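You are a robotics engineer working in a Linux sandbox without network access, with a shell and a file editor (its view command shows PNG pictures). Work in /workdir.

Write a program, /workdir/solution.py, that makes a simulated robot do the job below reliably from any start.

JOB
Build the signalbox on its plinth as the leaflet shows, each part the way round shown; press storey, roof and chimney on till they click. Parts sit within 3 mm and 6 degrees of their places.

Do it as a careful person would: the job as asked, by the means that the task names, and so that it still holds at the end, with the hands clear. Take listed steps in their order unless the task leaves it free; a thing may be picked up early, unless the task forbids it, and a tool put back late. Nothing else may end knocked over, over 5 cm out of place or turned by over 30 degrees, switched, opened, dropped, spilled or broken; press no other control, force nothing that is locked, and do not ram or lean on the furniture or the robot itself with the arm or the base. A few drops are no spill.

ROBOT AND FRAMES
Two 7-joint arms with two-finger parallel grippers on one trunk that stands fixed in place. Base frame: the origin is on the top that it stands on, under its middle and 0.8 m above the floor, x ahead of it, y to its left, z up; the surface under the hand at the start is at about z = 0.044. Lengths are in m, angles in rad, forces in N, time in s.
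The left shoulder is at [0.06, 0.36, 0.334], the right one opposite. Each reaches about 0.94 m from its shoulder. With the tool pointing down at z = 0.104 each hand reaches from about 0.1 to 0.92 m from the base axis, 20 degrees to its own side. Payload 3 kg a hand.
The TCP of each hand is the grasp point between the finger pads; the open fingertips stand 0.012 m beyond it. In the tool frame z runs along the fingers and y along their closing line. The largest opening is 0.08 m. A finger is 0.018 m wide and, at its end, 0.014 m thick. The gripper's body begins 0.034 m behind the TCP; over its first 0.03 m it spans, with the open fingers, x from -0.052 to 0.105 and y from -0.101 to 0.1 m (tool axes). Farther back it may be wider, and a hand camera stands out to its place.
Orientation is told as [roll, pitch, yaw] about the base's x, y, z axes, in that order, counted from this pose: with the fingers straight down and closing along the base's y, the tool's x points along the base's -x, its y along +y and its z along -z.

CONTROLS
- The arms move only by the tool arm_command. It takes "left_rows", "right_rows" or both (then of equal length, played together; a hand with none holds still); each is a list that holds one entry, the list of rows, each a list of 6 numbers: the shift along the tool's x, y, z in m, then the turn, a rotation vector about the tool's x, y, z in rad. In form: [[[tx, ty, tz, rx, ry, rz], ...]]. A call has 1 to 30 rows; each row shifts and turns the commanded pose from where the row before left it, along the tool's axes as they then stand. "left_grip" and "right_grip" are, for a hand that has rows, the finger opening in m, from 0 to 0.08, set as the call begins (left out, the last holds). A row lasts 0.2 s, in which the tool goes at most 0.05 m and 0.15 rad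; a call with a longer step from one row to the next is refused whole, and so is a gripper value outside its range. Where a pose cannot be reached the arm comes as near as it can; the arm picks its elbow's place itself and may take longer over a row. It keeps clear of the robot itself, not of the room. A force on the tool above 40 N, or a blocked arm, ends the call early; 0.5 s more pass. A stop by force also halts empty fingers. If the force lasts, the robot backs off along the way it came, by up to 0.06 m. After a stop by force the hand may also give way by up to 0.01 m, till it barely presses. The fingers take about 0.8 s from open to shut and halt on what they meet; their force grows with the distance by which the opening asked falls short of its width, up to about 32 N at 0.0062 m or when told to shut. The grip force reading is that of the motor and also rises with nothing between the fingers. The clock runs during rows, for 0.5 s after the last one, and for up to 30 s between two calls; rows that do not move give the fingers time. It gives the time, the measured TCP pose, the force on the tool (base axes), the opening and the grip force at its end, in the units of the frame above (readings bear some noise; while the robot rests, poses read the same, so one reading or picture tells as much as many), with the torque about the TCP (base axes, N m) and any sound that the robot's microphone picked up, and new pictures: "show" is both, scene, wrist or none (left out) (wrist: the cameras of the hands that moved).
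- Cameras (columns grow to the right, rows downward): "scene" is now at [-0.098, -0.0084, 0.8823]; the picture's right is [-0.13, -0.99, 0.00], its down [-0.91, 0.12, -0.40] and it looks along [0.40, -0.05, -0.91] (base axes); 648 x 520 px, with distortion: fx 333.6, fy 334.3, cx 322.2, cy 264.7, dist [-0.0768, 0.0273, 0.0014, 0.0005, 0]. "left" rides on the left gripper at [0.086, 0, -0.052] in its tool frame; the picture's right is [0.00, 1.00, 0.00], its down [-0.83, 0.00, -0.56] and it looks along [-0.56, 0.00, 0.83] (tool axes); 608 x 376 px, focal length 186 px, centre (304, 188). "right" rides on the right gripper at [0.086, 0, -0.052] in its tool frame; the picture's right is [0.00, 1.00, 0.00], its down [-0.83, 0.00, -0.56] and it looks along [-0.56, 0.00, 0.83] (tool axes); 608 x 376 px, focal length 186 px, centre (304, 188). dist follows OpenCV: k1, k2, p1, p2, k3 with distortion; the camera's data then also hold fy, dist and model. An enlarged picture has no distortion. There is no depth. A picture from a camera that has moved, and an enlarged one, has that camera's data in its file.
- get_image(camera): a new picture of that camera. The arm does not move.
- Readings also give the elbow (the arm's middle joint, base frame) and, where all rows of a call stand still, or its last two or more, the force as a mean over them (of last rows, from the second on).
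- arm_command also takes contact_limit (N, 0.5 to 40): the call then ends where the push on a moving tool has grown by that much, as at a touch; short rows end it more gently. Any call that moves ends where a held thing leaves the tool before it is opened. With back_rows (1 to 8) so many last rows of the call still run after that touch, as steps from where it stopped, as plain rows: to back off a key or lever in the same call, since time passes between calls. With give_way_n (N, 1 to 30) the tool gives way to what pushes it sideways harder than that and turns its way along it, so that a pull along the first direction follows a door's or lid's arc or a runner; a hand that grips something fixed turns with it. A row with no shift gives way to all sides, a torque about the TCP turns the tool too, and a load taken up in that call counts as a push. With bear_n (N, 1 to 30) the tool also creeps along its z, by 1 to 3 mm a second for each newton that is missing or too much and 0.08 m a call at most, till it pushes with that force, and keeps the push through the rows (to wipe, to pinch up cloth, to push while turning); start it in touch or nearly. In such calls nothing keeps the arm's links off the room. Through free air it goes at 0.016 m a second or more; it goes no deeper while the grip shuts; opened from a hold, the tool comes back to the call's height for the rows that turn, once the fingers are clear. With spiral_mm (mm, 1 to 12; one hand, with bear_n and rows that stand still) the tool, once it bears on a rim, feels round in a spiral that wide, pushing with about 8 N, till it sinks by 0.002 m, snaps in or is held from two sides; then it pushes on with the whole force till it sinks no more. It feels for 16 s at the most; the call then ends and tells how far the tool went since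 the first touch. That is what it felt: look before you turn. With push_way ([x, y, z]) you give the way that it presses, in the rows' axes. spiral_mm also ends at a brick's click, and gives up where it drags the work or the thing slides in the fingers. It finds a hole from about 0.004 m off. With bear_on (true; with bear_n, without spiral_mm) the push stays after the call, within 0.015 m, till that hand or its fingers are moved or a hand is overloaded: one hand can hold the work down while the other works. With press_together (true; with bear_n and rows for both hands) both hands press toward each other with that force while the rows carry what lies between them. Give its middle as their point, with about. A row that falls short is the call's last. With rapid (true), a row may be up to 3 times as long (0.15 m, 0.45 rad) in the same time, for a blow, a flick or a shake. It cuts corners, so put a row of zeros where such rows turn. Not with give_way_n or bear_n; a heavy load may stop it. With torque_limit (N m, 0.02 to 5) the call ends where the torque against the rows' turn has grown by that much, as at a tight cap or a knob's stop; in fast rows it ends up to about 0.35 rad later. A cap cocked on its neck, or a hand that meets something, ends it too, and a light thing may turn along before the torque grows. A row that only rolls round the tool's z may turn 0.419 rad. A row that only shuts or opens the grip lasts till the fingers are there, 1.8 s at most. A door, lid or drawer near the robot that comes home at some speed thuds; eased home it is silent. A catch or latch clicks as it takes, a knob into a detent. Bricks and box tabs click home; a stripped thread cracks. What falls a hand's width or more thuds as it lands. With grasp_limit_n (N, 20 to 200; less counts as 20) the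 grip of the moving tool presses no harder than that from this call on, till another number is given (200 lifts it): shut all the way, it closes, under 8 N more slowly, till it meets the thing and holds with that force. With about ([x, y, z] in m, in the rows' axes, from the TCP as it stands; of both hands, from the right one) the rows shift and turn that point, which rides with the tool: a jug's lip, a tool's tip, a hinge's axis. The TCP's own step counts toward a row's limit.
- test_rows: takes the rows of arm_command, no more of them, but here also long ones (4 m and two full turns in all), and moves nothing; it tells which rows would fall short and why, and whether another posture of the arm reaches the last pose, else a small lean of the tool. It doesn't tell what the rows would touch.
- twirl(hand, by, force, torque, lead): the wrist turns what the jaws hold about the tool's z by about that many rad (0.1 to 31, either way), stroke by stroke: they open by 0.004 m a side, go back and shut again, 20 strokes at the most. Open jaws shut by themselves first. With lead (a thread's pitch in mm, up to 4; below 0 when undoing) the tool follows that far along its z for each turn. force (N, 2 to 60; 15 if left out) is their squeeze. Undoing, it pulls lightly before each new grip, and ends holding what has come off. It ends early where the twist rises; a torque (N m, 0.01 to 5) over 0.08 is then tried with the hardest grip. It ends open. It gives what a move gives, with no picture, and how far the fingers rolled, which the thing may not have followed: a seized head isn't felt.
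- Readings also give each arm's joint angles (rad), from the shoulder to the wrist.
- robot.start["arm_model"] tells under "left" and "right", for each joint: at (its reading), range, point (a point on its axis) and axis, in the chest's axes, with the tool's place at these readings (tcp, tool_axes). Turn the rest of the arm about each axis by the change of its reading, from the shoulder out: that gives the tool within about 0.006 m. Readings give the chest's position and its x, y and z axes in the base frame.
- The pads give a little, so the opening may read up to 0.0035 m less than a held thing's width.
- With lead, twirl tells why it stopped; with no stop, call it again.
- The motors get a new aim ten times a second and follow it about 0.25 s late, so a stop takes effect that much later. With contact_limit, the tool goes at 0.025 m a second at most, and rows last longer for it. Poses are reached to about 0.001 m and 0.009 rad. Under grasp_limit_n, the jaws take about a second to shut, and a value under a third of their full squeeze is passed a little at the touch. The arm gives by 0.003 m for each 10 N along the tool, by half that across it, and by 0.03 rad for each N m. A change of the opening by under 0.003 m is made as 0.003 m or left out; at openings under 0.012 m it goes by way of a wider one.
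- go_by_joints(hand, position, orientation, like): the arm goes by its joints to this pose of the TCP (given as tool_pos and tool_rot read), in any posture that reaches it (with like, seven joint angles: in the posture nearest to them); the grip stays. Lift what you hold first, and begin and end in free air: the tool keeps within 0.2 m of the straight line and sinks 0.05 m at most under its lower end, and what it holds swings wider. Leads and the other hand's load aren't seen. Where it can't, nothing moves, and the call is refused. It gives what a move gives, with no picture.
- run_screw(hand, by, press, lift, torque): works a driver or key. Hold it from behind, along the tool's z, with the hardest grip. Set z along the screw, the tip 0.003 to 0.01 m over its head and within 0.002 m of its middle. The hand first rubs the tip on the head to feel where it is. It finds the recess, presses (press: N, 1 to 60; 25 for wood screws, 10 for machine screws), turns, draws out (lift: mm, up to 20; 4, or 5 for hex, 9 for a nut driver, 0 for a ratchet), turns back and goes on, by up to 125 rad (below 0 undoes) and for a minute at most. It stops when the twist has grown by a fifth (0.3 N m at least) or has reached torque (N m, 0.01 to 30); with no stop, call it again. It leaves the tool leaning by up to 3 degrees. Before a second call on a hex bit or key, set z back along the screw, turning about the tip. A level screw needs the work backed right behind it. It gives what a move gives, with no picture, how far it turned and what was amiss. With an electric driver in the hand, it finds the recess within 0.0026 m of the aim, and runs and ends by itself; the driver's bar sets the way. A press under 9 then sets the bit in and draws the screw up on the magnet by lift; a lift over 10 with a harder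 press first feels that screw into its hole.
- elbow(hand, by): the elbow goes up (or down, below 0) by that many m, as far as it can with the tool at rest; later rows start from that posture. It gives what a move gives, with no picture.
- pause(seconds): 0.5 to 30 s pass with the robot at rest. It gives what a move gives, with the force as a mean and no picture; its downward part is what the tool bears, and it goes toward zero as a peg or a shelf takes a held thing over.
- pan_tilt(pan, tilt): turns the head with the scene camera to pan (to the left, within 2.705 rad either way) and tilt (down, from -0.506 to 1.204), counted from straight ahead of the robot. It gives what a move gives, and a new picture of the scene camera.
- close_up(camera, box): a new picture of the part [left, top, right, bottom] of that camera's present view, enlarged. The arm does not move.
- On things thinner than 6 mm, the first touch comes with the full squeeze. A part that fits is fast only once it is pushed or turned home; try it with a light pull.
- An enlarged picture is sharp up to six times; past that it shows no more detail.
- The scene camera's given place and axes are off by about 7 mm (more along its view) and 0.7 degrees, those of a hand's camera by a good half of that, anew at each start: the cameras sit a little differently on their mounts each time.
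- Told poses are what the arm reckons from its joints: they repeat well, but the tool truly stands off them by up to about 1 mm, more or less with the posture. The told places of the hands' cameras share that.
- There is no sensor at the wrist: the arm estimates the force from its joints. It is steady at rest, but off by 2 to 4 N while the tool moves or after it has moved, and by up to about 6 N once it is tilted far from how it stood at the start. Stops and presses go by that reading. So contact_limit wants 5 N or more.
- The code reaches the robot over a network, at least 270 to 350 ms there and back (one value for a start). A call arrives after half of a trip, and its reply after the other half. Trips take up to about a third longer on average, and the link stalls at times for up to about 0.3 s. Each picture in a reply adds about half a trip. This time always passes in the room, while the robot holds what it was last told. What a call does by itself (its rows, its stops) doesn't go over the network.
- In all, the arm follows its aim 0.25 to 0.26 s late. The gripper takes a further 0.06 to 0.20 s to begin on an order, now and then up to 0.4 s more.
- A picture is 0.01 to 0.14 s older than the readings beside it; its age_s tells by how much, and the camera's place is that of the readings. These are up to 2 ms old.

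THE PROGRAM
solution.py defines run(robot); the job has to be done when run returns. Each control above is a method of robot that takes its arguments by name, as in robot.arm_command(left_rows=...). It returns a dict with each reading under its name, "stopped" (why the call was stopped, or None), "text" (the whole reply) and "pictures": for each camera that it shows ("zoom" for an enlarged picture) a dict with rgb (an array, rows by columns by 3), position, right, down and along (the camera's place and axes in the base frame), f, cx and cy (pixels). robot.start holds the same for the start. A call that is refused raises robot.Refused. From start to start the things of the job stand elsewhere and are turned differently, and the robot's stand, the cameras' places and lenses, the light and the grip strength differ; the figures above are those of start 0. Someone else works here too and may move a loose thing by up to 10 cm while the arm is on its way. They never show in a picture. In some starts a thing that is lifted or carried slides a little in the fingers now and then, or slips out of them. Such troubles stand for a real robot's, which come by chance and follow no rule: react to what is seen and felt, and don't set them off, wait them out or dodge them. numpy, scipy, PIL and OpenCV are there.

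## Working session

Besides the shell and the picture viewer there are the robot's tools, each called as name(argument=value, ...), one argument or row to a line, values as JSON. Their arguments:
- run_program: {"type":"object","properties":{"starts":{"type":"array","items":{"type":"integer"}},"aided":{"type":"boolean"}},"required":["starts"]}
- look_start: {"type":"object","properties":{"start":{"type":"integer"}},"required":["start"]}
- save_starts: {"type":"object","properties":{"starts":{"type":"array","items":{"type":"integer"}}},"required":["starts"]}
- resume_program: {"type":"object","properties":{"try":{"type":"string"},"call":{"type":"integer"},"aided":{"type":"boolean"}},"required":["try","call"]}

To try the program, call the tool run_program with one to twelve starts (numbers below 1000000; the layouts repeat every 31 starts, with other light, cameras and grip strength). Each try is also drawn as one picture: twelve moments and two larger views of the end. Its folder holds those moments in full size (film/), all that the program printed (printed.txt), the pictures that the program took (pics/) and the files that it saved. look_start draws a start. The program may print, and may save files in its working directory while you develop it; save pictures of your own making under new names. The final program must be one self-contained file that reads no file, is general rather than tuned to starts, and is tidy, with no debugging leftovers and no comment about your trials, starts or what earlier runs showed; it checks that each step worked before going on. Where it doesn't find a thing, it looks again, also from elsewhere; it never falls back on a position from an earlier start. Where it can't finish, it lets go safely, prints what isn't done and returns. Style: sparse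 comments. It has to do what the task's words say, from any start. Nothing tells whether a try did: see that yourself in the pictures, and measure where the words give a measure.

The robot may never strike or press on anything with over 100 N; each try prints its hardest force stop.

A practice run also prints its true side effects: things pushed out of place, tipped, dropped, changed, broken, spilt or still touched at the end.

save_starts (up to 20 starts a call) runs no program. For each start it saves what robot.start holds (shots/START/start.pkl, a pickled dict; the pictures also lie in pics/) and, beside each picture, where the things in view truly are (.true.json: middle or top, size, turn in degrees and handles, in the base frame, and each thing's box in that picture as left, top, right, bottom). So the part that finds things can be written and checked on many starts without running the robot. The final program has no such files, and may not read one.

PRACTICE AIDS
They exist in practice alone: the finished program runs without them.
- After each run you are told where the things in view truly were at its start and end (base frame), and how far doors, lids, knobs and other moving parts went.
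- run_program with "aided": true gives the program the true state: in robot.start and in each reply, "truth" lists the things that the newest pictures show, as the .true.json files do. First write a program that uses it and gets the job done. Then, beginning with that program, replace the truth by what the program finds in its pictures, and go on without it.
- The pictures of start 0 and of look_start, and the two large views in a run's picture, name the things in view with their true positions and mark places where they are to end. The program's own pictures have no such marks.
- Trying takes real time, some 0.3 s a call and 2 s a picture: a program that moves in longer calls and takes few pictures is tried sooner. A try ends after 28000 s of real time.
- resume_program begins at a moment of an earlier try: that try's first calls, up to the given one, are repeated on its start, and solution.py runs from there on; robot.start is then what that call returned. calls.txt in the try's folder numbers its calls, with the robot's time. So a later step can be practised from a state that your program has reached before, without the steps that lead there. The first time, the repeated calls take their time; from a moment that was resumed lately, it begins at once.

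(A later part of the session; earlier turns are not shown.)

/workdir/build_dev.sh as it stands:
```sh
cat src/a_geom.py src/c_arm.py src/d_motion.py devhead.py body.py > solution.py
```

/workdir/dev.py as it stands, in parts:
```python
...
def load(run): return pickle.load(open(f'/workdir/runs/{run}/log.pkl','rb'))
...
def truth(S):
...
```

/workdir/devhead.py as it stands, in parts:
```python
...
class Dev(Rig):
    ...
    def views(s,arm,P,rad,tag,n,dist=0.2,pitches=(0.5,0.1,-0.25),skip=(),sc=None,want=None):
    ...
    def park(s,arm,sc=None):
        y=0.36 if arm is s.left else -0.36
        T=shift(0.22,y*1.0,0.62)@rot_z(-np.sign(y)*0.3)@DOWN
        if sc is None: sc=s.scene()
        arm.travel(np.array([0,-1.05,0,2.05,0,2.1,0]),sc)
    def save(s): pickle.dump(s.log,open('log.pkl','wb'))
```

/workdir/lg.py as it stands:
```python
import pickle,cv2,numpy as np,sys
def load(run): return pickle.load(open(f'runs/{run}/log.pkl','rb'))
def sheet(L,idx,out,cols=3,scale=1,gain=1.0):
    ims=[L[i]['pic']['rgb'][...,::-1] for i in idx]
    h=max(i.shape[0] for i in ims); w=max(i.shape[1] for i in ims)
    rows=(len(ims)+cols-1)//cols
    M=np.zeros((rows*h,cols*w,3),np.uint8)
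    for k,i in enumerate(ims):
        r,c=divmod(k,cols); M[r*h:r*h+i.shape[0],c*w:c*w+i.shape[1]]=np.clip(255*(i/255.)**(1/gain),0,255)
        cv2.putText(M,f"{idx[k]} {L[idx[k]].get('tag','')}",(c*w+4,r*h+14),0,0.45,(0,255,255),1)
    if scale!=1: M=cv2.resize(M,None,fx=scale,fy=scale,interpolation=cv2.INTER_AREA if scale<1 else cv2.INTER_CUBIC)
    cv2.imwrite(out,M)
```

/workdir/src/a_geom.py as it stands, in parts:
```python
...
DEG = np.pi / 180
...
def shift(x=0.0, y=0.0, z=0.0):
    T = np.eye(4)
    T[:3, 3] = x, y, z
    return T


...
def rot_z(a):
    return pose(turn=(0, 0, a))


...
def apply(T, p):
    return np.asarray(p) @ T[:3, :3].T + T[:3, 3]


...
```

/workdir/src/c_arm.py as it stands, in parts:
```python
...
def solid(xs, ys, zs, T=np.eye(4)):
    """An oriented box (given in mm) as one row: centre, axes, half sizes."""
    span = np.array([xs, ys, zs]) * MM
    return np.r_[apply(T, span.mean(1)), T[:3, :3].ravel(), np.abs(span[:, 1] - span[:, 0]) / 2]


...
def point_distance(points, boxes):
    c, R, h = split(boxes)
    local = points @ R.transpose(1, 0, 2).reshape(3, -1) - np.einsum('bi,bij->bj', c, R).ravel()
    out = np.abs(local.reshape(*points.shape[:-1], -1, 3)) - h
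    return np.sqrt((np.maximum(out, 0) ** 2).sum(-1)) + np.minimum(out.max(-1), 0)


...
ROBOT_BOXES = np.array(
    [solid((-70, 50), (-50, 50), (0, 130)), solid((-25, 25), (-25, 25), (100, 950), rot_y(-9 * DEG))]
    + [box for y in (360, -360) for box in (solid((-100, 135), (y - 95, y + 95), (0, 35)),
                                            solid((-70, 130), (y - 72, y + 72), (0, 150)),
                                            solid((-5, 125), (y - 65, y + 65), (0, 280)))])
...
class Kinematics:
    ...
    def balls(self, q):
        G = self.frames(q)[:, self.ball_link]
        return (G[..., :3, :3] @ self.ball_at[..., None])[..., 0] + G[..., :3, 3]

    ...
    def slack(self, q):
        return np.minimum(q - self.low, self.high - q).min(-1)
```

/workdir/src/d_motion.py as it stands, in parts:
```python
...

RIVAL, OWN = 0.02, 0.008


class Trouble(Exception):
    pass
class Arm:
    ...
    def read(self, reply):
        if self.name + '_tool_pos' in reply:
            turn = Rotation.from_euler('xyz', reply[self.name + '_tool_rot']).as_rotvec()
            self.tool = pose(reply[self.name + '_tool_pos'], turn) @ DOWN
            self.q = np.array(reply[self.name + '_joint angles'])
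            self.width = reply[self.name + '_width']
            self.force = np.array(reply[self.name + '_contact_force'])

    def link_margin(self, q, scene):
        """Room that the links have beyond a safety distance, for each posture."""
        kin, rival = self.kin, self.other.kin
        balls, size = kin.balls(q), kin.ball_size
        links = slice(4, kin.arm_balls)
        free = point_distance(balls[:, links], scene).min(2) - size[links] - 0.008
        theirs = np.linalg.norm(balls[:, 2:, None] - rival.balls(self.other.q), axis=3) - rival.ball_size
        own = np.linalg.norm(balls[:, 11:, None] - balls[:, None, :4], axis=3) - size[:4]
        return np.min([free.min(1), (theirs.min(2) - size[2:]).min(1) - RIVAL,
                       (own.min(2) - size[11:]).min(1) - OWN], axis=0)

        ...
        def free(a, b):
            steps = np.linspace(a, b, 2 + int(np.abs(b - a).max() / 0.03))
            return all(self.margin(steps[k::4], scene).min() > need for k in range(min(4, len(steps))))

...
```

```bash
cd /workdir; cat > t.py <<'E'
from dev import *
import glob
rec=pickle.load(open(sorted(glob.glob('runs/*_start19/rec.pkl'))[-1],'rb'))
d=pickle.load(open('shots/19/start.pkl','rb'));K={n:Kinematics(d['arm_model'][n],np.array(d['chest position'])) for n in('left','right')}
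def parts(n,q,oq):
    k=K[n];r=K['left' if n=='right' else 'right'];b=k.balls(q)[0];s=k.ball_size
    th=np.linalg.norm(b[:,None]-r.balls(oq)[0],axis=2)-r.ball_size-s[:,None];i=np.unravel_index(th.argmin(),th.shape)
    ow=np.linalg.norm(b[11:,None]-b[:4],axis=2)-s[:4]-s[11:,None];j=np.unravel_index(ow.argmin(),ow.shape)
    bx=point_distance(b[4:],ROBOT_BOXES)-s[4:,None];l=np.unravel_index(bx.argmin(),bx.shape)
    return 'rival %3.0f(%d,%d) own %3.0f(%d,%d) box %3.0f(%d,%d) slack %.2f'%(th.min()*1e3,*i,ow.min()*1e3,j[0]+11,j[1],bx.min()*1e3,l[0]+4,l[1],k.slack(q))
for r in rec:
    dq=np.abs(r['end']-r['b']).max()
    print(r['arm'][0],r['res'][:22],parts(r['arm'],r['b'],r['other']),'step %.1f'%np.abs(r['a']-r['b']).max(),('dq %.2f'%dq if r['res']=='ok' else ''),r.get('test','')[:230])
E
python3 t.py
```

```text
r REF it found no way th rival  39(13,1) own 359(11,3) box  40(19,4) slack 0.80 step 2.0  
r ok rival 283(19,20) own 337(11,3) box 228(5,1) slack 1.40 step 1.0 dq 0.07 
r ok rival 185(13,20) own 349(11,3) box 165(5,1) slack 1.29 step 0.5 dq 0.04 
r ok rival 124(19,1) own 355(11,3) box 117(5,1) slack 1.05 step 0.2 dq 0.05 
r REF it found no way th rival  39(13,1) own 359(11,3) box  40(19,4) slack 0.80 step 0.2  every row is in reach
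r ok rival  23(15,1) own 342(11,3) box  49(14,4) slack 1.16 step 0.8 dq 0.02 
r ok rival 165(13,1) own 392(11,3) box 179(5,1) slack 0.77 step 1.3 dq 0.02 
r REF it found no way th rival  41(15,0) own 390(11,3) box  33(20,4) slack 0.35 step 0.5  
r ok rival  85(15,0) own 392(11,3) box 108(20,4) slack 0.57 step 0.2 dq 0.06 
r REF it found no way th rival  57(15,0) own 392(11,3) box  66(20,4) slack 0.46 step 0.2  
r ok rival  70(15,0) own 392(11,3) box  86(20,4) slack 0.51 step 0.1 dq 0.11 right hand would fall short: row 1 (row 1: the arm would meet the other arm; short by 0.024 m and 0.07 rad; no clear posture reaches the last pose from here; it does with the tool turned by [0.244, 0.052, 0.07] rad about the base 
r ok rival 128(15,20) own 349(11,3) box 175(5,1) slack 1.38 step 2.2 dq 0.02 
r ok rival  67(19,1) own 310(11,3) box  57(19,4) slack 1.11 step 0.6 dq 0.05 
r ok rival  73(17,1) own 295(11,3) box  53(21,4) slack 0.95 step 1.7 dq 0.01 
r ok rival  27(21,1) own 310(11,3) box  88(22,4) slack 0.90 step 0.4 dq 0.03 
r ok rival   4(22,1) own 337(11,3) box  29(22,4) slack 1.27 step 3.0 dq 0.09 
r REF it found no way th rival  33(13,1) own 325(11,3) box   4(22,3) slack 1.05 step 0.3  
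r ok rival  17(18,1) own 331(11,3) box   9(22,4) slack 1.16 step 0.1 dq 0.06 
r REF it found no way th rival  33(17,1) own 328(11,3) box  10(22,4) slack 1.11 step 0.1  
r ok rival  26(18,1) own 330(11,3) box  10(22,4) slack 1.13 step 0.1 dq 0.07 every row is in reach
r REF it found no way th rival  49(15,1) own 355(11,3) box  67(17,4) slack 1.06 step 0.9  
r REF it found no way th rival  52(17,1) own 343(11,3) box  52(18,4) slack 1.10 step 0.4  
r REF it found no way th rival  41(17,1) own 336(11,3) box  33(18,4) slack 1.12 step 0.2  
r REF it found no way th rival  35(17,1) own 333(11,3) box  24(18,4) slack 1.13 step 0.1  every row is in reach
r ok rival  82(20,1) own 363(11,3) box  38(20,4) slack 0.38 step 1.4 dq 0.03 
r ok rival  96(20,1) own 308(11,3) box  72(20,4) slack 0.67 step 0.5 dq 0.05 
r ok rival 126(17,1) own 300(11,3) box  97(23,3) slack 1.06 step 0.8 dq 0.02 
r ok rival 106(20,1) own 302(11,3) box  99(20,4) slack 1.08 step 0.1 dq 0.01 
r ok rival  80(13,1) own 343(11,3) box  38(5,1) slack 0.10 step 4.1 dq 0.00 
r ok rival  60(20,1) own 346(11,3) box  45(5,1) slack 0.07 step 0.1 dq 0.01 
r ok rival 131(13,1) own 338(11,3) box  88(5,1) slack 1.03 step 4.6 dq 0.09 
r ok rival 122(20,1) own 341(11,3) box 105(5,1) slack 1.12 step 0.1 dq 0.02 
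r ok rival  91(21,1) own 285(11,3) box  54(21,4) slack 0.67 step 3.9 dq 0.02 
r ok rival 100(19,1) own 373(11,3) box  69(19,4) slack 0.69 step 1.8 dq 0.03 
r ok rival 151(19,1) own 306(11,3) box 117(22,3) slack 1.12 step 1.1 dq 0.05 
r ok rival 126(19,1) own 307(11,3) box 122(22,3) slack 1.21 step 0.1 dq 0.01 
r ok rival  53(21,1) own 337(11,3) box   1(21,4) slack 0.95 step 2.5 dq 0.02 
r ok rival  11(21,1) own 336(11,3) box  -1(21,4) slack 1.04 step 0.1 dq 0.01 
r ok rival 137(13,1) own 295(11,3) box  90(22,3) slack 1.11 step 3.0 dq 0.03 
r ok rival 122(19,1) own 295(11,3) box  93(22,3) slack 1.14 step 0.1 dq 0.01 
r ok rival 134(19,1) own 343(11,3) box 108(19,4) slack 1.05 step 2.3 dq 0.00 
r ok rival  29(21,1) own 259(11,3) box   7(21,4) slack 0.52 step 1.1 dq 0.03 
r ok rival 131(19,1) own 330(11,3) box 112(19,4) slack 1.08 step 1.8 dq 0.00 
r ok rival  57(20,1) own 372(11,3) box  50(20,4) slack 0.38 step 3.0 dq 0.03 
r ok rival  87(20,1) own 373(11,3) box  50(20,4) slack 0.38 step 0.1 dq 0.04 
r ok rival 216(15,20) own 348(11,3) box 208(5,1) slack 1.01 step 2.0 dq 0.04 
r ok rival  25(17,1) own 290(11,3) box  12(18,4) slack 0.81 step 0.6 dq 0.06 
r ok rival  60(15,1) own 309(11,3) box  91(20,3) slack 0.87 step 0.6 dq 0.01 
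r ok rival 113(13,1) own 341(11,3) box  84(20,4) slack 0.95 step 1.4 dq 0.05 
r ok rival  98(20,1) own 342(11,3) box  84(20,4) slack 0.99 step 0.1 dq 0.01 
r REF it found no way th rival  46(13,1) own 374(11,3) box   4(19,4) slack 0.71 step 2.1  
r ok rival  85(13,1) own 363(11,3) box  87(19,4) slack 0.89 step 1.0 dq 0.02 
r ok rival  67(13,1) own 370(11,3) box  40(19,4) slack 0.80 step 0.5 dq 0.05 
r REF it found no way th rival  57(13,1) own 373(11,3) box  21(19,4) slack 0.75 step 0.3  every row is in reach
r ok rival  45(19,1) own 370(11,3) box  40(19,4) slack 0.88 step 0.1 dq 0.01 
r ok rival 124(9,1) own 366(11,3) box  79(23,3) slack 0.48 step 1.0 dq 0.07 
r ok rival 117(13,1) own 345(11,3) box 110(20,4) slack 1.05 step 0.9 dq 0.04 
l ok rival 365(13,0) own  40(15,0) box  45(17,4) slack 0.14 step 2.7 dq 0.04 
l ok rival 223(15,0) own  14(11,0) box  58(23,3) slack 0.11 step 3.6 dq 0.07 
l ok rival 290(11,0) own  75(13,1) box  59(7,1) slack 0.14 step 2.9 dq 0.09 
l ok rival 364(19,0) own  57(11,0) box 107(12,4) slack 0.15 step 2.4 dq 0.03 
l ok rival 406(19,0) own  10(15,0) box  76(14,4) slack 0.18 step 3.2 dq 0.11 
l ok rival 464(17,0) own  68(15,0) box   9(20,4) slack 0.18 step 5.2 dq 0.07 
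l REF it found no way th rival 405(6,19) own   1(14,1) box  -1(20,4) slack 0.12 step 1.5  
l ok rival 456(1,0) own  48(20,1) box  10(20,4) slack 0.16 step 0.8 dq 0.03 
l ok rival 450(6,19) own  23(14,1) box   7(20,4) slack 0.14 step 0.4 dq 0.05 
l ok rival 428(6,19) own  11(14,1) box   4(20,4) slack 0.13 step 0.2 dq 0.06 
l REF it found no way th rival 405(6,19) own   1(14,1) box  -1(20,4) slack 0.12 step 0.2  left hand would fall short: row 1 (row 1: the arm would meet the robot's body; short by 0.019 m and 0.07 rad; another posture of the arm reaches the last pose)
l ok rival 425(13,0) own 120(15,0) box 144(21,4) slack 0.13 step 5.0 dq 0.04 
l ok rival 452(6,19) own  45(14,0) box  35(21,4) slack 0.15 step 0.7 dq 0.11 
l ok rival 437(20,0) own  68(21,0) box  78(21,4) slack 0.03 step 0.5 dq 0.08 
l ok rival 242(19,0) own  99(11,1) box 141(12,4) slack 0.37 step 3.5 dq 0.15 
l ok rival 372(20,0) own  44(15,1) box  25(19,4) slack 0.18 step 1.8 dq 0.06 
l ok rival 237(12,0) own  62(13,1) box  25(10,1) slack 0.11 step 3.8 dq 0.12 
l ok rival 304(13,0) own 115(21,0) box  72(20,3) slack 0.12 step 2.2 dq 0.07 
l ok rival 234(12,0) own  86(13,1) box  25(10,1) slack 0.18 step 4.5 dq 0.02 
l ok rival 230(12,0) own  60(19,1) box  34(10,1) slack 0.20 step 0.2 dq 0.04 
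l ok rival 383(7,19) own  27(14,1) box   7(20,4) slack 0.18 step 3.3 dq 0.02 
l ok rival 346(13,0) own  60(15,1) box 102(17,4) slack 0.24 step 5.2 dq 0.08 
l ok rival 294(19,0) own  39(20,0) box  48(20,4) slack 0.03 step 2.3 dq 0.01 
l ok rival 307(13,0) own  37(15,0) box  17(20,4) slack 0.15 step 0.4 dq 0.09 
l ok rival 298(19,0) own  41(20,0) box  47(20,4) slack 0.03 step 0.4 dq 0.01 
l ok rival 463(1,0) own  52(15,0) box  84(17,4) slack 0.17 step 1.0 dq 0.05 
l ok rival 452(13,0) own  80(15,0) box 113(19,4) slack 0.15 step 0.5 dq 0.15 
l ok rival 451(19,0) own  51(15,1) box   6(20,4) slack 0.13 step 5.0 dq 0.07 
l REF it found no way th rival 330(7,5) own  11(15,1) box  29(20,4) slack 0.17 step 1.3  
l ok rival 401(19,0) own  18(15,1) box  26(20,4) slack 0.14 step 0.7 dq 0.06 
l REF it found no way th rival 380(6,5) own  10(15,1) box  30(20,4) slack 0.16 step 0.3  
l ok rival 395(19,0) own  13(15,1) box  29(20,4) slack 0.15 step 0.2 dq 0.05 left hand would fall short: row 1 (row 1: the arm would meet the robot's body; short by 0.008 m and 0.105 rad; another posture of the arm reaches the last pose)
l ok rival 369(19,0) own 122(15,1) box 126(17,4) slack 0.17 step 0.9 dq 0.10 
l ok rival 406(15,0) own  42(11,0) box  70(23,3) slack 0.12 step 1.9 dq 0.07 
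l ok rival 502(20,0) own  39(14,0) box  51(20,4) slack 0.10 step 3.4 dq 0.14 
l ok rival 361(13,0) own  53(19,0) box  41(19,4) slack 0.11 step 1.8 dq 0.09 
```

```bash
cd /workdir
python3 - <<'E'
s=open('src/d_motion.py').read()
s=s.replace("RIVAL, OWN = 0.02, 0.008\n\n\n","")
s=s.replace('''        return np.min([free.min(1), (theirs.min(2) - size[2:]).min(1) - RIVAL,
                       (own.min(2) - size[11:]).min(1) - OWN], axis=0)''','''        shy = size + np.where(np.arange(len(size)) < kin.arm_balls, 0.058, 0.025)
        return np.min([free.min(1), (theirs.min(2) - shy[2:]).min(1), (own.min(2) - size[11:]).min(1) - 0.018], axis=0)''')
open('src/d_motion.py','w').write(s)
E
cat > body.py <<'E'
ENVELOPE=np.array([solid((-100,1200),(-900,900),(-100,120)),solid((360,1200),(-900,900),(0,290)),solid((550,700),(-900,900),(0,1200),rot_z(53.3*DEG))])
def run(robot):
    d=Dev(robot);L,R=d.left,d.right
    C=lambda n:np.array(d.truth[n]['centre'])
    try:
        d.park(R,ENVELOPE)
        for A,P,n in ((L,(0.3,0.24,0.02),3),(L,(0.3,0.0,0.02),2),(R,(0.3,0.03,0.02),1),(R,(0.24,-0.3,0.02),3)):
            if A is R and n==1: d.park(L,ENVELOPE)
            d.views(A,np.array(P),0.22,'survey',n,0.45,(0.0,-0.3,-0.6),sc=ENVELOPE)
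        d.K=shift(*C('stone plinth')[:2],0.024)@shift(0,0.012,0)@rot_z(-np.pi/2)
        d.views(R,apply(d.K,(0.012,0,0.02)),0.09,'plinth',4,0.25)
        for A in (R,L):
            if A is L:
                d.park(R);d.views(L,apply(d.K,(0.012,0,0.02)),0.09,'plinth',4,0.25)
                d.views(L,(C('window wall')+C('short blind wall'))/2,0.1,'walls',2,0.24)
            for n,r in (('glazed storey',0.075),('plank floor',0.075),('slate roof',0.075),('lever frame',0.05),('green staircase',0.06),('black model heater',0.04),('brick chimney',0.04)):
                if n in d.truth and (C(n)[1]>-0.05)==(A is R): d.views(A,C(n),r,n,2,0.22,(0.3,0,-0.3))
    finally:
        d.save()
E
sh build_dev.sh
```

```text
(no output)
```

run_program(
  starts=[32,44,57,46],
  aided=true,
)

```text
start 32: the program ran to its end; ended at 192 s after 94 calls; force stops 0; side effects: none; picture: runs/011_start32/film.png
truly, at the start (base frame, m): long blind wall middle [0.497, 0.21, 0.044], turned -90.0 degrees; short blind wall middle [0.407, 0.21, 0.044], turned -90.0 degrees; door wall middle [0.362, 0.21, 0.044], turned -90.0 degrees; window wall middle [0.452, 0.21, 0.044], turned -90.0 degrees; plank floor middle [0.179, 0.252, 0.018], turned 53.0 degrees; lever frame middle [0.17, -0.296, 0.02], turned -78.0 degrees; black model heater middle [0.257, -0.36, 0.036], turned -90.0 degrees; green staircase middle [0.296, -0.286, 0.046], turned -17.0 degrees; glazed storey middle [0.16, 0.036, 0.028], turned -81.0 degrees; slate roof middle [0.169, -0.118, 0.021], turned -88.0 degrees; brick chimney middle [0.313, -0.474, 0.022], turned 68.0 degrees; digger stick middle [0.629, -0.462, 0.229], turned to -0.0 degrees (shut 0.0, open 28.0); servo horn middle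 [0.626, -0.475, 0.238], turned to -0.0 degrees (shut 0.0, open 80.0); bucket rocker middle [0.603, -0.455, 0.184], turned to -0.0 degrees (shut 0.0, open 80.0); servo push rod middle [0.612, -0.472, 0.214], turned to 0.0 degrees (shut 0.0, open 80.0); bucket link middle [0.595, -0.453, 0.173], turned to 0.0 degrees (shut 0.0, open 80.0)
truly, at the end (base frame, m): long blind wall middle [0.497, 0.21, 0.044], turned -90.0 degrees; short blind wall middle [0.407, 0.21, 0.044], turned -90.0 degrees; door wall middle [0.362, 0.21, 0.044], turned -90.0 degrees; window wall middle [0.452, 0.21, 0.044], turned -90.0 degrees; plank floor middle [0.179, 0.252, 0.018], turned 53.0 degrees; lever frame middle [0.17, -0.296, 0.02], turned -78.0 degrees; black model heater middle [0.257, -0.36, 0.036], turned -90.0 degrees; green staircase middle [0.296, -0.286, 0.046], turned -17.0 degrees; glazed storey middle [0.16, 0.036, 0.028], turned -81.0 degrees; slate roof middle [0.169, -0.118, 0.021], turned -88.0 degrees; brick chimney middle [0.313, -0.474, 0.022], turned 68.0 degrees; leaflet middle [0.44, -0.307, 0.147], turned -90.0 degrees; signalbox kit board middle [0.367, -0.12, 0.015], turned -90.0 degrees; tied bundle of pipes middle [0.577, -0.166, 0.072], turned -90.0 degrees; red wagon fourth wheelset middle [0.594, -0.362, 0.024], turned to 0.0 degrees (shut 0.0, open 360.0); yellow wagon middle [0.594, -0.172, 0.04], turned -90.0 degrees
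truly, parts that move: digger stick turns from 0 (shut) to 28 (open) degrees: -0 at the start, -0 to -0 on the way, -0 at the end; servo horn turns from 0 (shut) to 80 (open) degrees: -0 at the start, -0 to -0 on the way, -0 at the end; bucket rocker turns from 0 (shut) to 80 (open) degrees: -0 at the start, -0 to -0 on the way, -0 at the end; servo push rod turns from 0 (shut) to 80 (open) degrees: 0 at the start, 0 to 0 on the way, 0 at the end; bucket link turns from 0 (shut) to 80 (open) degrees: 0 at the start, 0 to 0 on the way, 0 at the end; yellow wagon fourth wheelset turns from 0 (shut) to 360 (open) degrees: -0 at the start, -0 to -0 on the way, -0 at the end; yellow wagon third wheelset turns from 0 (shut) to 360 (open) degrees: -0 at the start, -0 to -0 on the way, -0 at the end; lifting hook turns from 0 (shut) to 70 (open) degrees: -0 at the start, -0 to -0 on the way, -0 at the end
survey left 6 views
survey left 16 views
survey right 14 views
survey right 16 views
plinth right 31 views
glazed storey right 39 views
plank floor right 7 views
plinth left 31 views
walls left 28 views
slate roof left 31 views
lever frame left 4 views
green staircase left 25 views
black model heater left 4 views
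brick chimney left 0 views

start 44: the program ran to its end; ended at 201 s after 103 calls; force stops 0; side effects: none; picture: runs/011_start44/film.png
truly, at the start (base frame, m): long blind wall middle [0.497, 0.26, 0.044], turned -90.0 degrees; short blind wall middle [0.407, 0.26, 0.044], turned -90.0 degrees; door wall middle [0.362, 0.26, 0.044], turned -90.0 degrees; window wall middle [0.452, 0.26, 0.044], turned -90.0 degrees; plank floor middle [0.321, 0.336, 0.021], turned -3.0 degrees; lever frame middle [0.209, -0.205, 0.034], turned 79.0 degrees; black model heater middle [0.257, -0.31, 0.036], turned -90.0 degrees; green staircase middle [0.162, -0.185, 0.032], turned 178.0 degrees; glazed storey middle [0.208, 0.12, 0.042], turned 13.0 degrees; slate roof middle [0.212, -0.032, 0.031], turned 36.0 degrees; brick chimney middle [0.314, -0.313, 0.022], turned -161.0 degrees; stick push rod middle [0.655, -0.417, 0.261], turned to 0.0 degrees (shut 0.0, open 80.0); digger stick middle [0.629, -0.412, 0.229], turned to -0.0 degrees (shut 0.0, open 28.0); stick servo horn middle [0.661, -0.42, 0.237], turned to -0.0 degrees (shut 0.0, open 80.0); servo horn middle [0.626, -0.425, 0.238], turned to -0.0 degrees (shut 0.0, open 80.0); servo push rod middle [0.612, -0.422, 0.214], turned to 0.0 degrees (shut 0.0, open 80.0)
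truly, at the end (base frame, m): long blind wall middle [0.497, 0.26, 0.044], turned -90.0 degrees; short blind wall middle [0.407, 0.26, 0.044], turned -90.0 degrees; door wall middle [0.362, 0.26, 0.044], turned -90.0 degrees; window wall middle [0.452, 0.26, 0.044], turned -90.0 degrees; plank floor middle [0.321, 0.336, 0.021], turned -3.0 degrees; lever frame middle [0.209, -0.205, 0.034], turned 79.0 degrees; black model heater middle [0.257, -0.31, 0.036], turned -90.0 degrees; green staircase middle [0.162, -0.185, 0.032], turned 178.0 degrees; glazed storey middle [0.208, 0.12, 0.042], turned 13.0 degrees; slate roof middle [0.212, -0.032, 0.031], turned 36.0 degrees; brick chimney middle [0.314, -0.313, 0.022], turned -161.0 degrees; leaflet middle [0.44, -0.257, 0.147], turned -90.0 degrees; signalbox kit board middle [0.367, -0.07, 0.015], turned -90.0 degrees; tied bundle of pipes middle [0.577, -0.116, 0.072], turned -90.0 degrees; red wagon fourth wheelset middle [0.594, -0.312, 0.024], turned to 0.0 degrees (shut 0.0, open 360.0); grey pipe middle [0.565, -0.421, 0.063], turned -90.0 degrees
truly, parts that move: stick push rod turns from 0 (shut) to 80 (open) degrees: 0 at the start, 0 to 0 on the way, 0 at the end; digger stick turns from 0 (shut) to 28 (open) degrees: -0 at the start, -0 to -0 on the way, -0 at the end; stick servo horn turns from 0 (shut) to 80 (open) degrees: -0 at the start, -0 to -0 on the way, -0 at the end; servo horn turns from 0 (shut) to 80 (open) degrees: -0 at the start, -0 to -0 on the way, -0 at the end; servo push rod turns from 0 (shut) to 80 (open) degrees: 0 at the start, 0 to 0 on the way, 0 at the end; yellow wagon fourth wheelset turns from 0 (shut) to 360 (open) degrees: -0 at the start, -0 to -0 on the way, -0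 at the end; bucket link turns from 0 (shut) to 80 (open) degrees: 0 at the start, 0 to 0 on the way, 0 at the end; bucket rocker turns from 0 (shut) to 80 (open) degrees: -0 at the start, -0 to -0 on the way, -0 at the end
survey left 6 views
survey left 16 views
survey right 14 views
survey right 16 views
plinth right 31 views
glazed storey right 40 views
plank floor right 27 views
slate roof right 43 views
plinth left 31 views
walls left 27 views
lever frame left 21 views
green staircase left 12 views
black model heater left 13 views
brick chimney left 15 views

start 57: the program ran to its end; ended at 186 s after 96 calls; force stops 0; side effects: none; picture: runs/011_start57/film.png
truly, at the start (base frame, m): long blind wall middle [0.497, 0.26, 0.044], turned -90.0 degrees; short blind wall middle [0.407, 0.26, 0.044], turned -90.0 degrees; door wall middle [0.362, 0.26, 0.044], turned -90.0 degrees; window wall middle [0.452, 0.26, 0.044], turned -90.0 degrees; plank floor middle [0.355, 0.348, 0.018], turned 12.0 degrees; lever frame middle [0.34, 0.011, 0.034], turned -41.0 degrees; black model heater middle [0.257, -0.31, 0.036], turned -90.0 degrees; green staircase middle [0.151, 0.109, 0.011], turned 75.0 degrees; glazed storey middle [0.269, 0.11, 0.042], turned -90.0 degrees; slate roof middle [0.2, -0.078, 0.03], turned -66.0 degrees; brick chimney middle [0.265, -0.45, 0.022], turned -90.0 degrees; digger stick middle [0.628, -0.412, 0.229], turned to -0.0 degrees (shut 0.0, open 28.0); stick push rod middle [0.655, -0.417, 0.261], turned to 0.0 degrees (shut 0.0, open 80.0); servo horn middle [0.626, -0.425, 0.238], turned to -0.0 degrees (shut 0.0, open 80.0); stick servo horn middle [0.661, -0.42, 0.237], turned to -0.0 degrees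 (shut 0.0, open 80.0); bucket rocker middle [0.603, -0.405, 0.184], turned to -0.0 degrees (shut 0.0, open 80.0)
truly, at the end (base frame, m): long blind wall middle [0.497, 0.26, 0.044], turned -90.0 degrees; short blind wall middle [0.407, 0.26, 0.044], turned -90.0 degrees; door wall middle [0.362, 0.26, 0.044], turned -90.0 degrees; window wall middle [0.452, 0.26, 0.044], turned -90.0 degrees; plank floor middle [0.355, 0.348, 0.018], turned 12.0 degrees; lever frame middle [0.34, 0.011, 0.034], turned -41.0 degrees; black model heater middle [0.257, -0.31, 0.036], turned -90.0 degrees; green staircase middle [0.151, 0.109, 0.011], turned 75.0 degrees; glazed storey middle [0.269, 0.11, 0.042], turned -90.0 degrees; slate roof middle [0.2, -0.078, 0.03], turned -66.0 degrees; brick chimney middle [0.265, -0.45, 0.022], turned -90.0 degrees; leaflet middle [0.44, -0.257, 0.147], turned -90.0 degrees; grey pipe middle [0.564, -0.421, 0.063], turned -90.0 degrees; pipe with the wire sling middle [0.589, -0.423, 0.092], turned -90.0 degrees; red wagon middle [0.594, -0.425, 0.04], turned -90.0 degrees; red wagon fourth wheelset middle [0.594, -0.312, 0.024], turned to 0.0 degrees (shut 0.0, open 360.0)
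truly, parts that move: digger stick turns from 0 (shut) to 28 (open) degrees: -0 at the start, -0 to -0 on the way, -0 at the end; stick push rod turns from 0 (shut) to 80 (open) degrees: 0 at the start, 0 to 0 on the way, 0 at the end; servo horn turns from 0 (shut) to 80 (open) degrees: -0 at the start, -0 to -0 on the way, -0 at the end; stick servo horn turns from 0 (shut) to 80 (open) degrees: -0 at the start, -0 to -0 on the way, -0 at the end; bucket rocker turns from 0 (shut) to 80 (open) degrees: -0 at the start, -0 to -0 on the way, -0 at the end; servo push rod turns from 0 (shut) to 80 (open) degrees: 0 at the start, 0 to 0 on the way, 0 at the end; yellow wagon fourth wheelset turns from 0 (shut) to 360 (open) degrees: -0 at the start, -0 to -0 on the way, -0 at the end; bucket link turns from 0 (shut) to 80 (open) degrees: 0 at the start, 0 to 0 on the way, 0 at the end
survey left 6 views
survey left 16 views
survey right 14 views
survey right 16 views
plinth right 31 views
glazed storey right 45 views
plank floor right 19 views
lever frame right 36 views
green staircase right 29 views
plinth left 31 views
walls left 27 views
slate roof left 42 views
black model heater left 13 views
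brick chimney left 1 views

start 46: the program ran to its end; ended at 184 s after 99 calls; force stops 0; side effects: none; picture: runs/011_start46/film.png
truly, at the start (base frame, m): long blind wall middle [0.497, 0.26, 0.044], turned -90.0 degrees; short blind wall middle [0.407, 0.26, 0.044], turned -90.0 degrees; door wall middle [0.362, 0.26, 0.044], turned -90.0 degrees; window wall middle [0.452, 0.26, 0.044], turned -90.0 degrees; plank floor middle [0.256, 0.289, 0.023], turned 25.0 degrees; lever frame middle [0.171, -0.189, 0.006], turned -63.0 degrees; black model heater middle [0.279, -0.459, 0.036], turned 18.0 degrees; green staircase middle [0.184, -0.302, 0.032], turned -179.0 degrees; glazed storey middle [0.163, 0.106, 0.036], turned 24.0 degrees; slate roof middle [0.232, -0.058, 0.031], turned 124.0 degrees; brick chimney middle [0.258, -0.389, 0.022], turned 22.0 degrees; stick push rod middle [0.655, -0.417, 0.261], turned to 0.0 degrees (shut 0.0, open 80.0); digger stick middle [0.628, -0.412, 0.229], turned to -0.0 degrees (shut 0.0, open 28.0); servo horn middle [0.626, -0.425, 0.238], turned to -0.0 degrees (shut 0.0, open 80.0); servo push rod middle [0.612, -0.422, 0.214], turned to 0.0 degrees (shut 0.0, open 80.0); bucket rocker middle [0.603, -0.405, 0.184], turned to -0.0 degrees (shut 0.0, open 80.0)
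truly, at the end (base frame, m): long blind wall middle [0.497, 0.26, 0.044], turned -90.0 degrees; short blind wall middle [0.407, 0.26, 0.044], turned -90.0 degrees; door wall middle [0.362, 0.26, 0.044], turned -90.0 degrees; window wall middle [0.452, 0.26, 0.044], turned -90.0 degrees; plank floor middle [0.256, 0.289, 0.023], turned 25.0 degrees; lever frame middle [0.171, -0.189, 0.006], turned -63.0 degrees; black model heater middle [0.279, -0.459, 0.036], turned 18.0 degrees; green staircase middle [0.184, -0.302, 0.032], turned -179.0 degrees; glazed storey middle [0.163, 0.106, 0.036], turned 24.0 degrees; slate roof middle [0.232, -0.058, 0.031], turned 124.0 degrees; brick chimney middle [0.258, -0.389, 0.022], turned 22.0 degrees; leaflet middle [0.44, -0.257, 0.147], turned -90.0 degrees; signalbox kit board middle [0.367, -0.07, 0.015], turned -90.0 degrees; grey pipe middle [0.564, -0.421, 0.063], turned -90.0 degrees; red wagon fourth wheelset middle [0.594, -0.312, 0.024], turned to 0.0 degrees (shut 0.0, open 360.0); pipe with the wire sling middle [0.589, -0.423, 0.092], turned -90.0 degrees
truly, parts that move: stick push rod turns from 0 (shut) to 80 (open) degrees: 0 at the start, 0 to 0 on the way, 0 at the end; digger stick turns from 0 (shut) to 28 (open) degrees: -0 at the start, -0 to -0 on the way, -0 at the end; servo horn turns from 0 (shut) to 80 (open) degrees: -0 at the start, -0 to -0 on the way, -0 at the end; servo push rod turns from 0 (shut) to 80 (open) degrees: 0 at the start, 0 to 0 on the way, 0 at the end; bucket rocker turns from 0 (shut) to 80 (open) degrees: -0 at the start, -0 to -0 on the way, -0 at the end; yellow wagon fourth wheelset turns from 0 (shut) to 360 (open) degrees: -0 at the start, -0 to -0 on the way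, -0 at the end; bucket link turns from 0 (shut) to 80 (open) degrees: 0 at the start, 0 to 0 on the way, 0 at the end; yellow wagon third wheelset turns from 0 (shut) to 360 (open) degrees: -0 at the start, -0 to -0 on the way, -0 at the end
survey left 6 views
survey left 16 views
survey right 14 views
survey right 16 views
plinth right 31 views
glazed storey right 33 views
trouble the right arm refused its way
plank floor right 26 views
plinth left 31 views
walls left 27 views
slate roof left 43 views
lever frame left 15 views
green staircase left 5 views
black model heater left 1 views
brick chimney left 3 views
```

```bash
cd /workdir; ls runs
```

```text
002_start1
004_start1
005_start1
006_start1
007_start1
008_start19
009_start19
010_start19
011_start32
011_start44
011_start46
011_start57
```

```bash
cd /workdir && python3 -c "
from lg import *
L=load('011_start57');L2=load('011_start46');L3=load('011_start32')
sheet(L[:9]+[L2[3],L2[7],L3[1]],range(12),'v/a.png',3,1,1.0)
"
```

```text
(no output)
```

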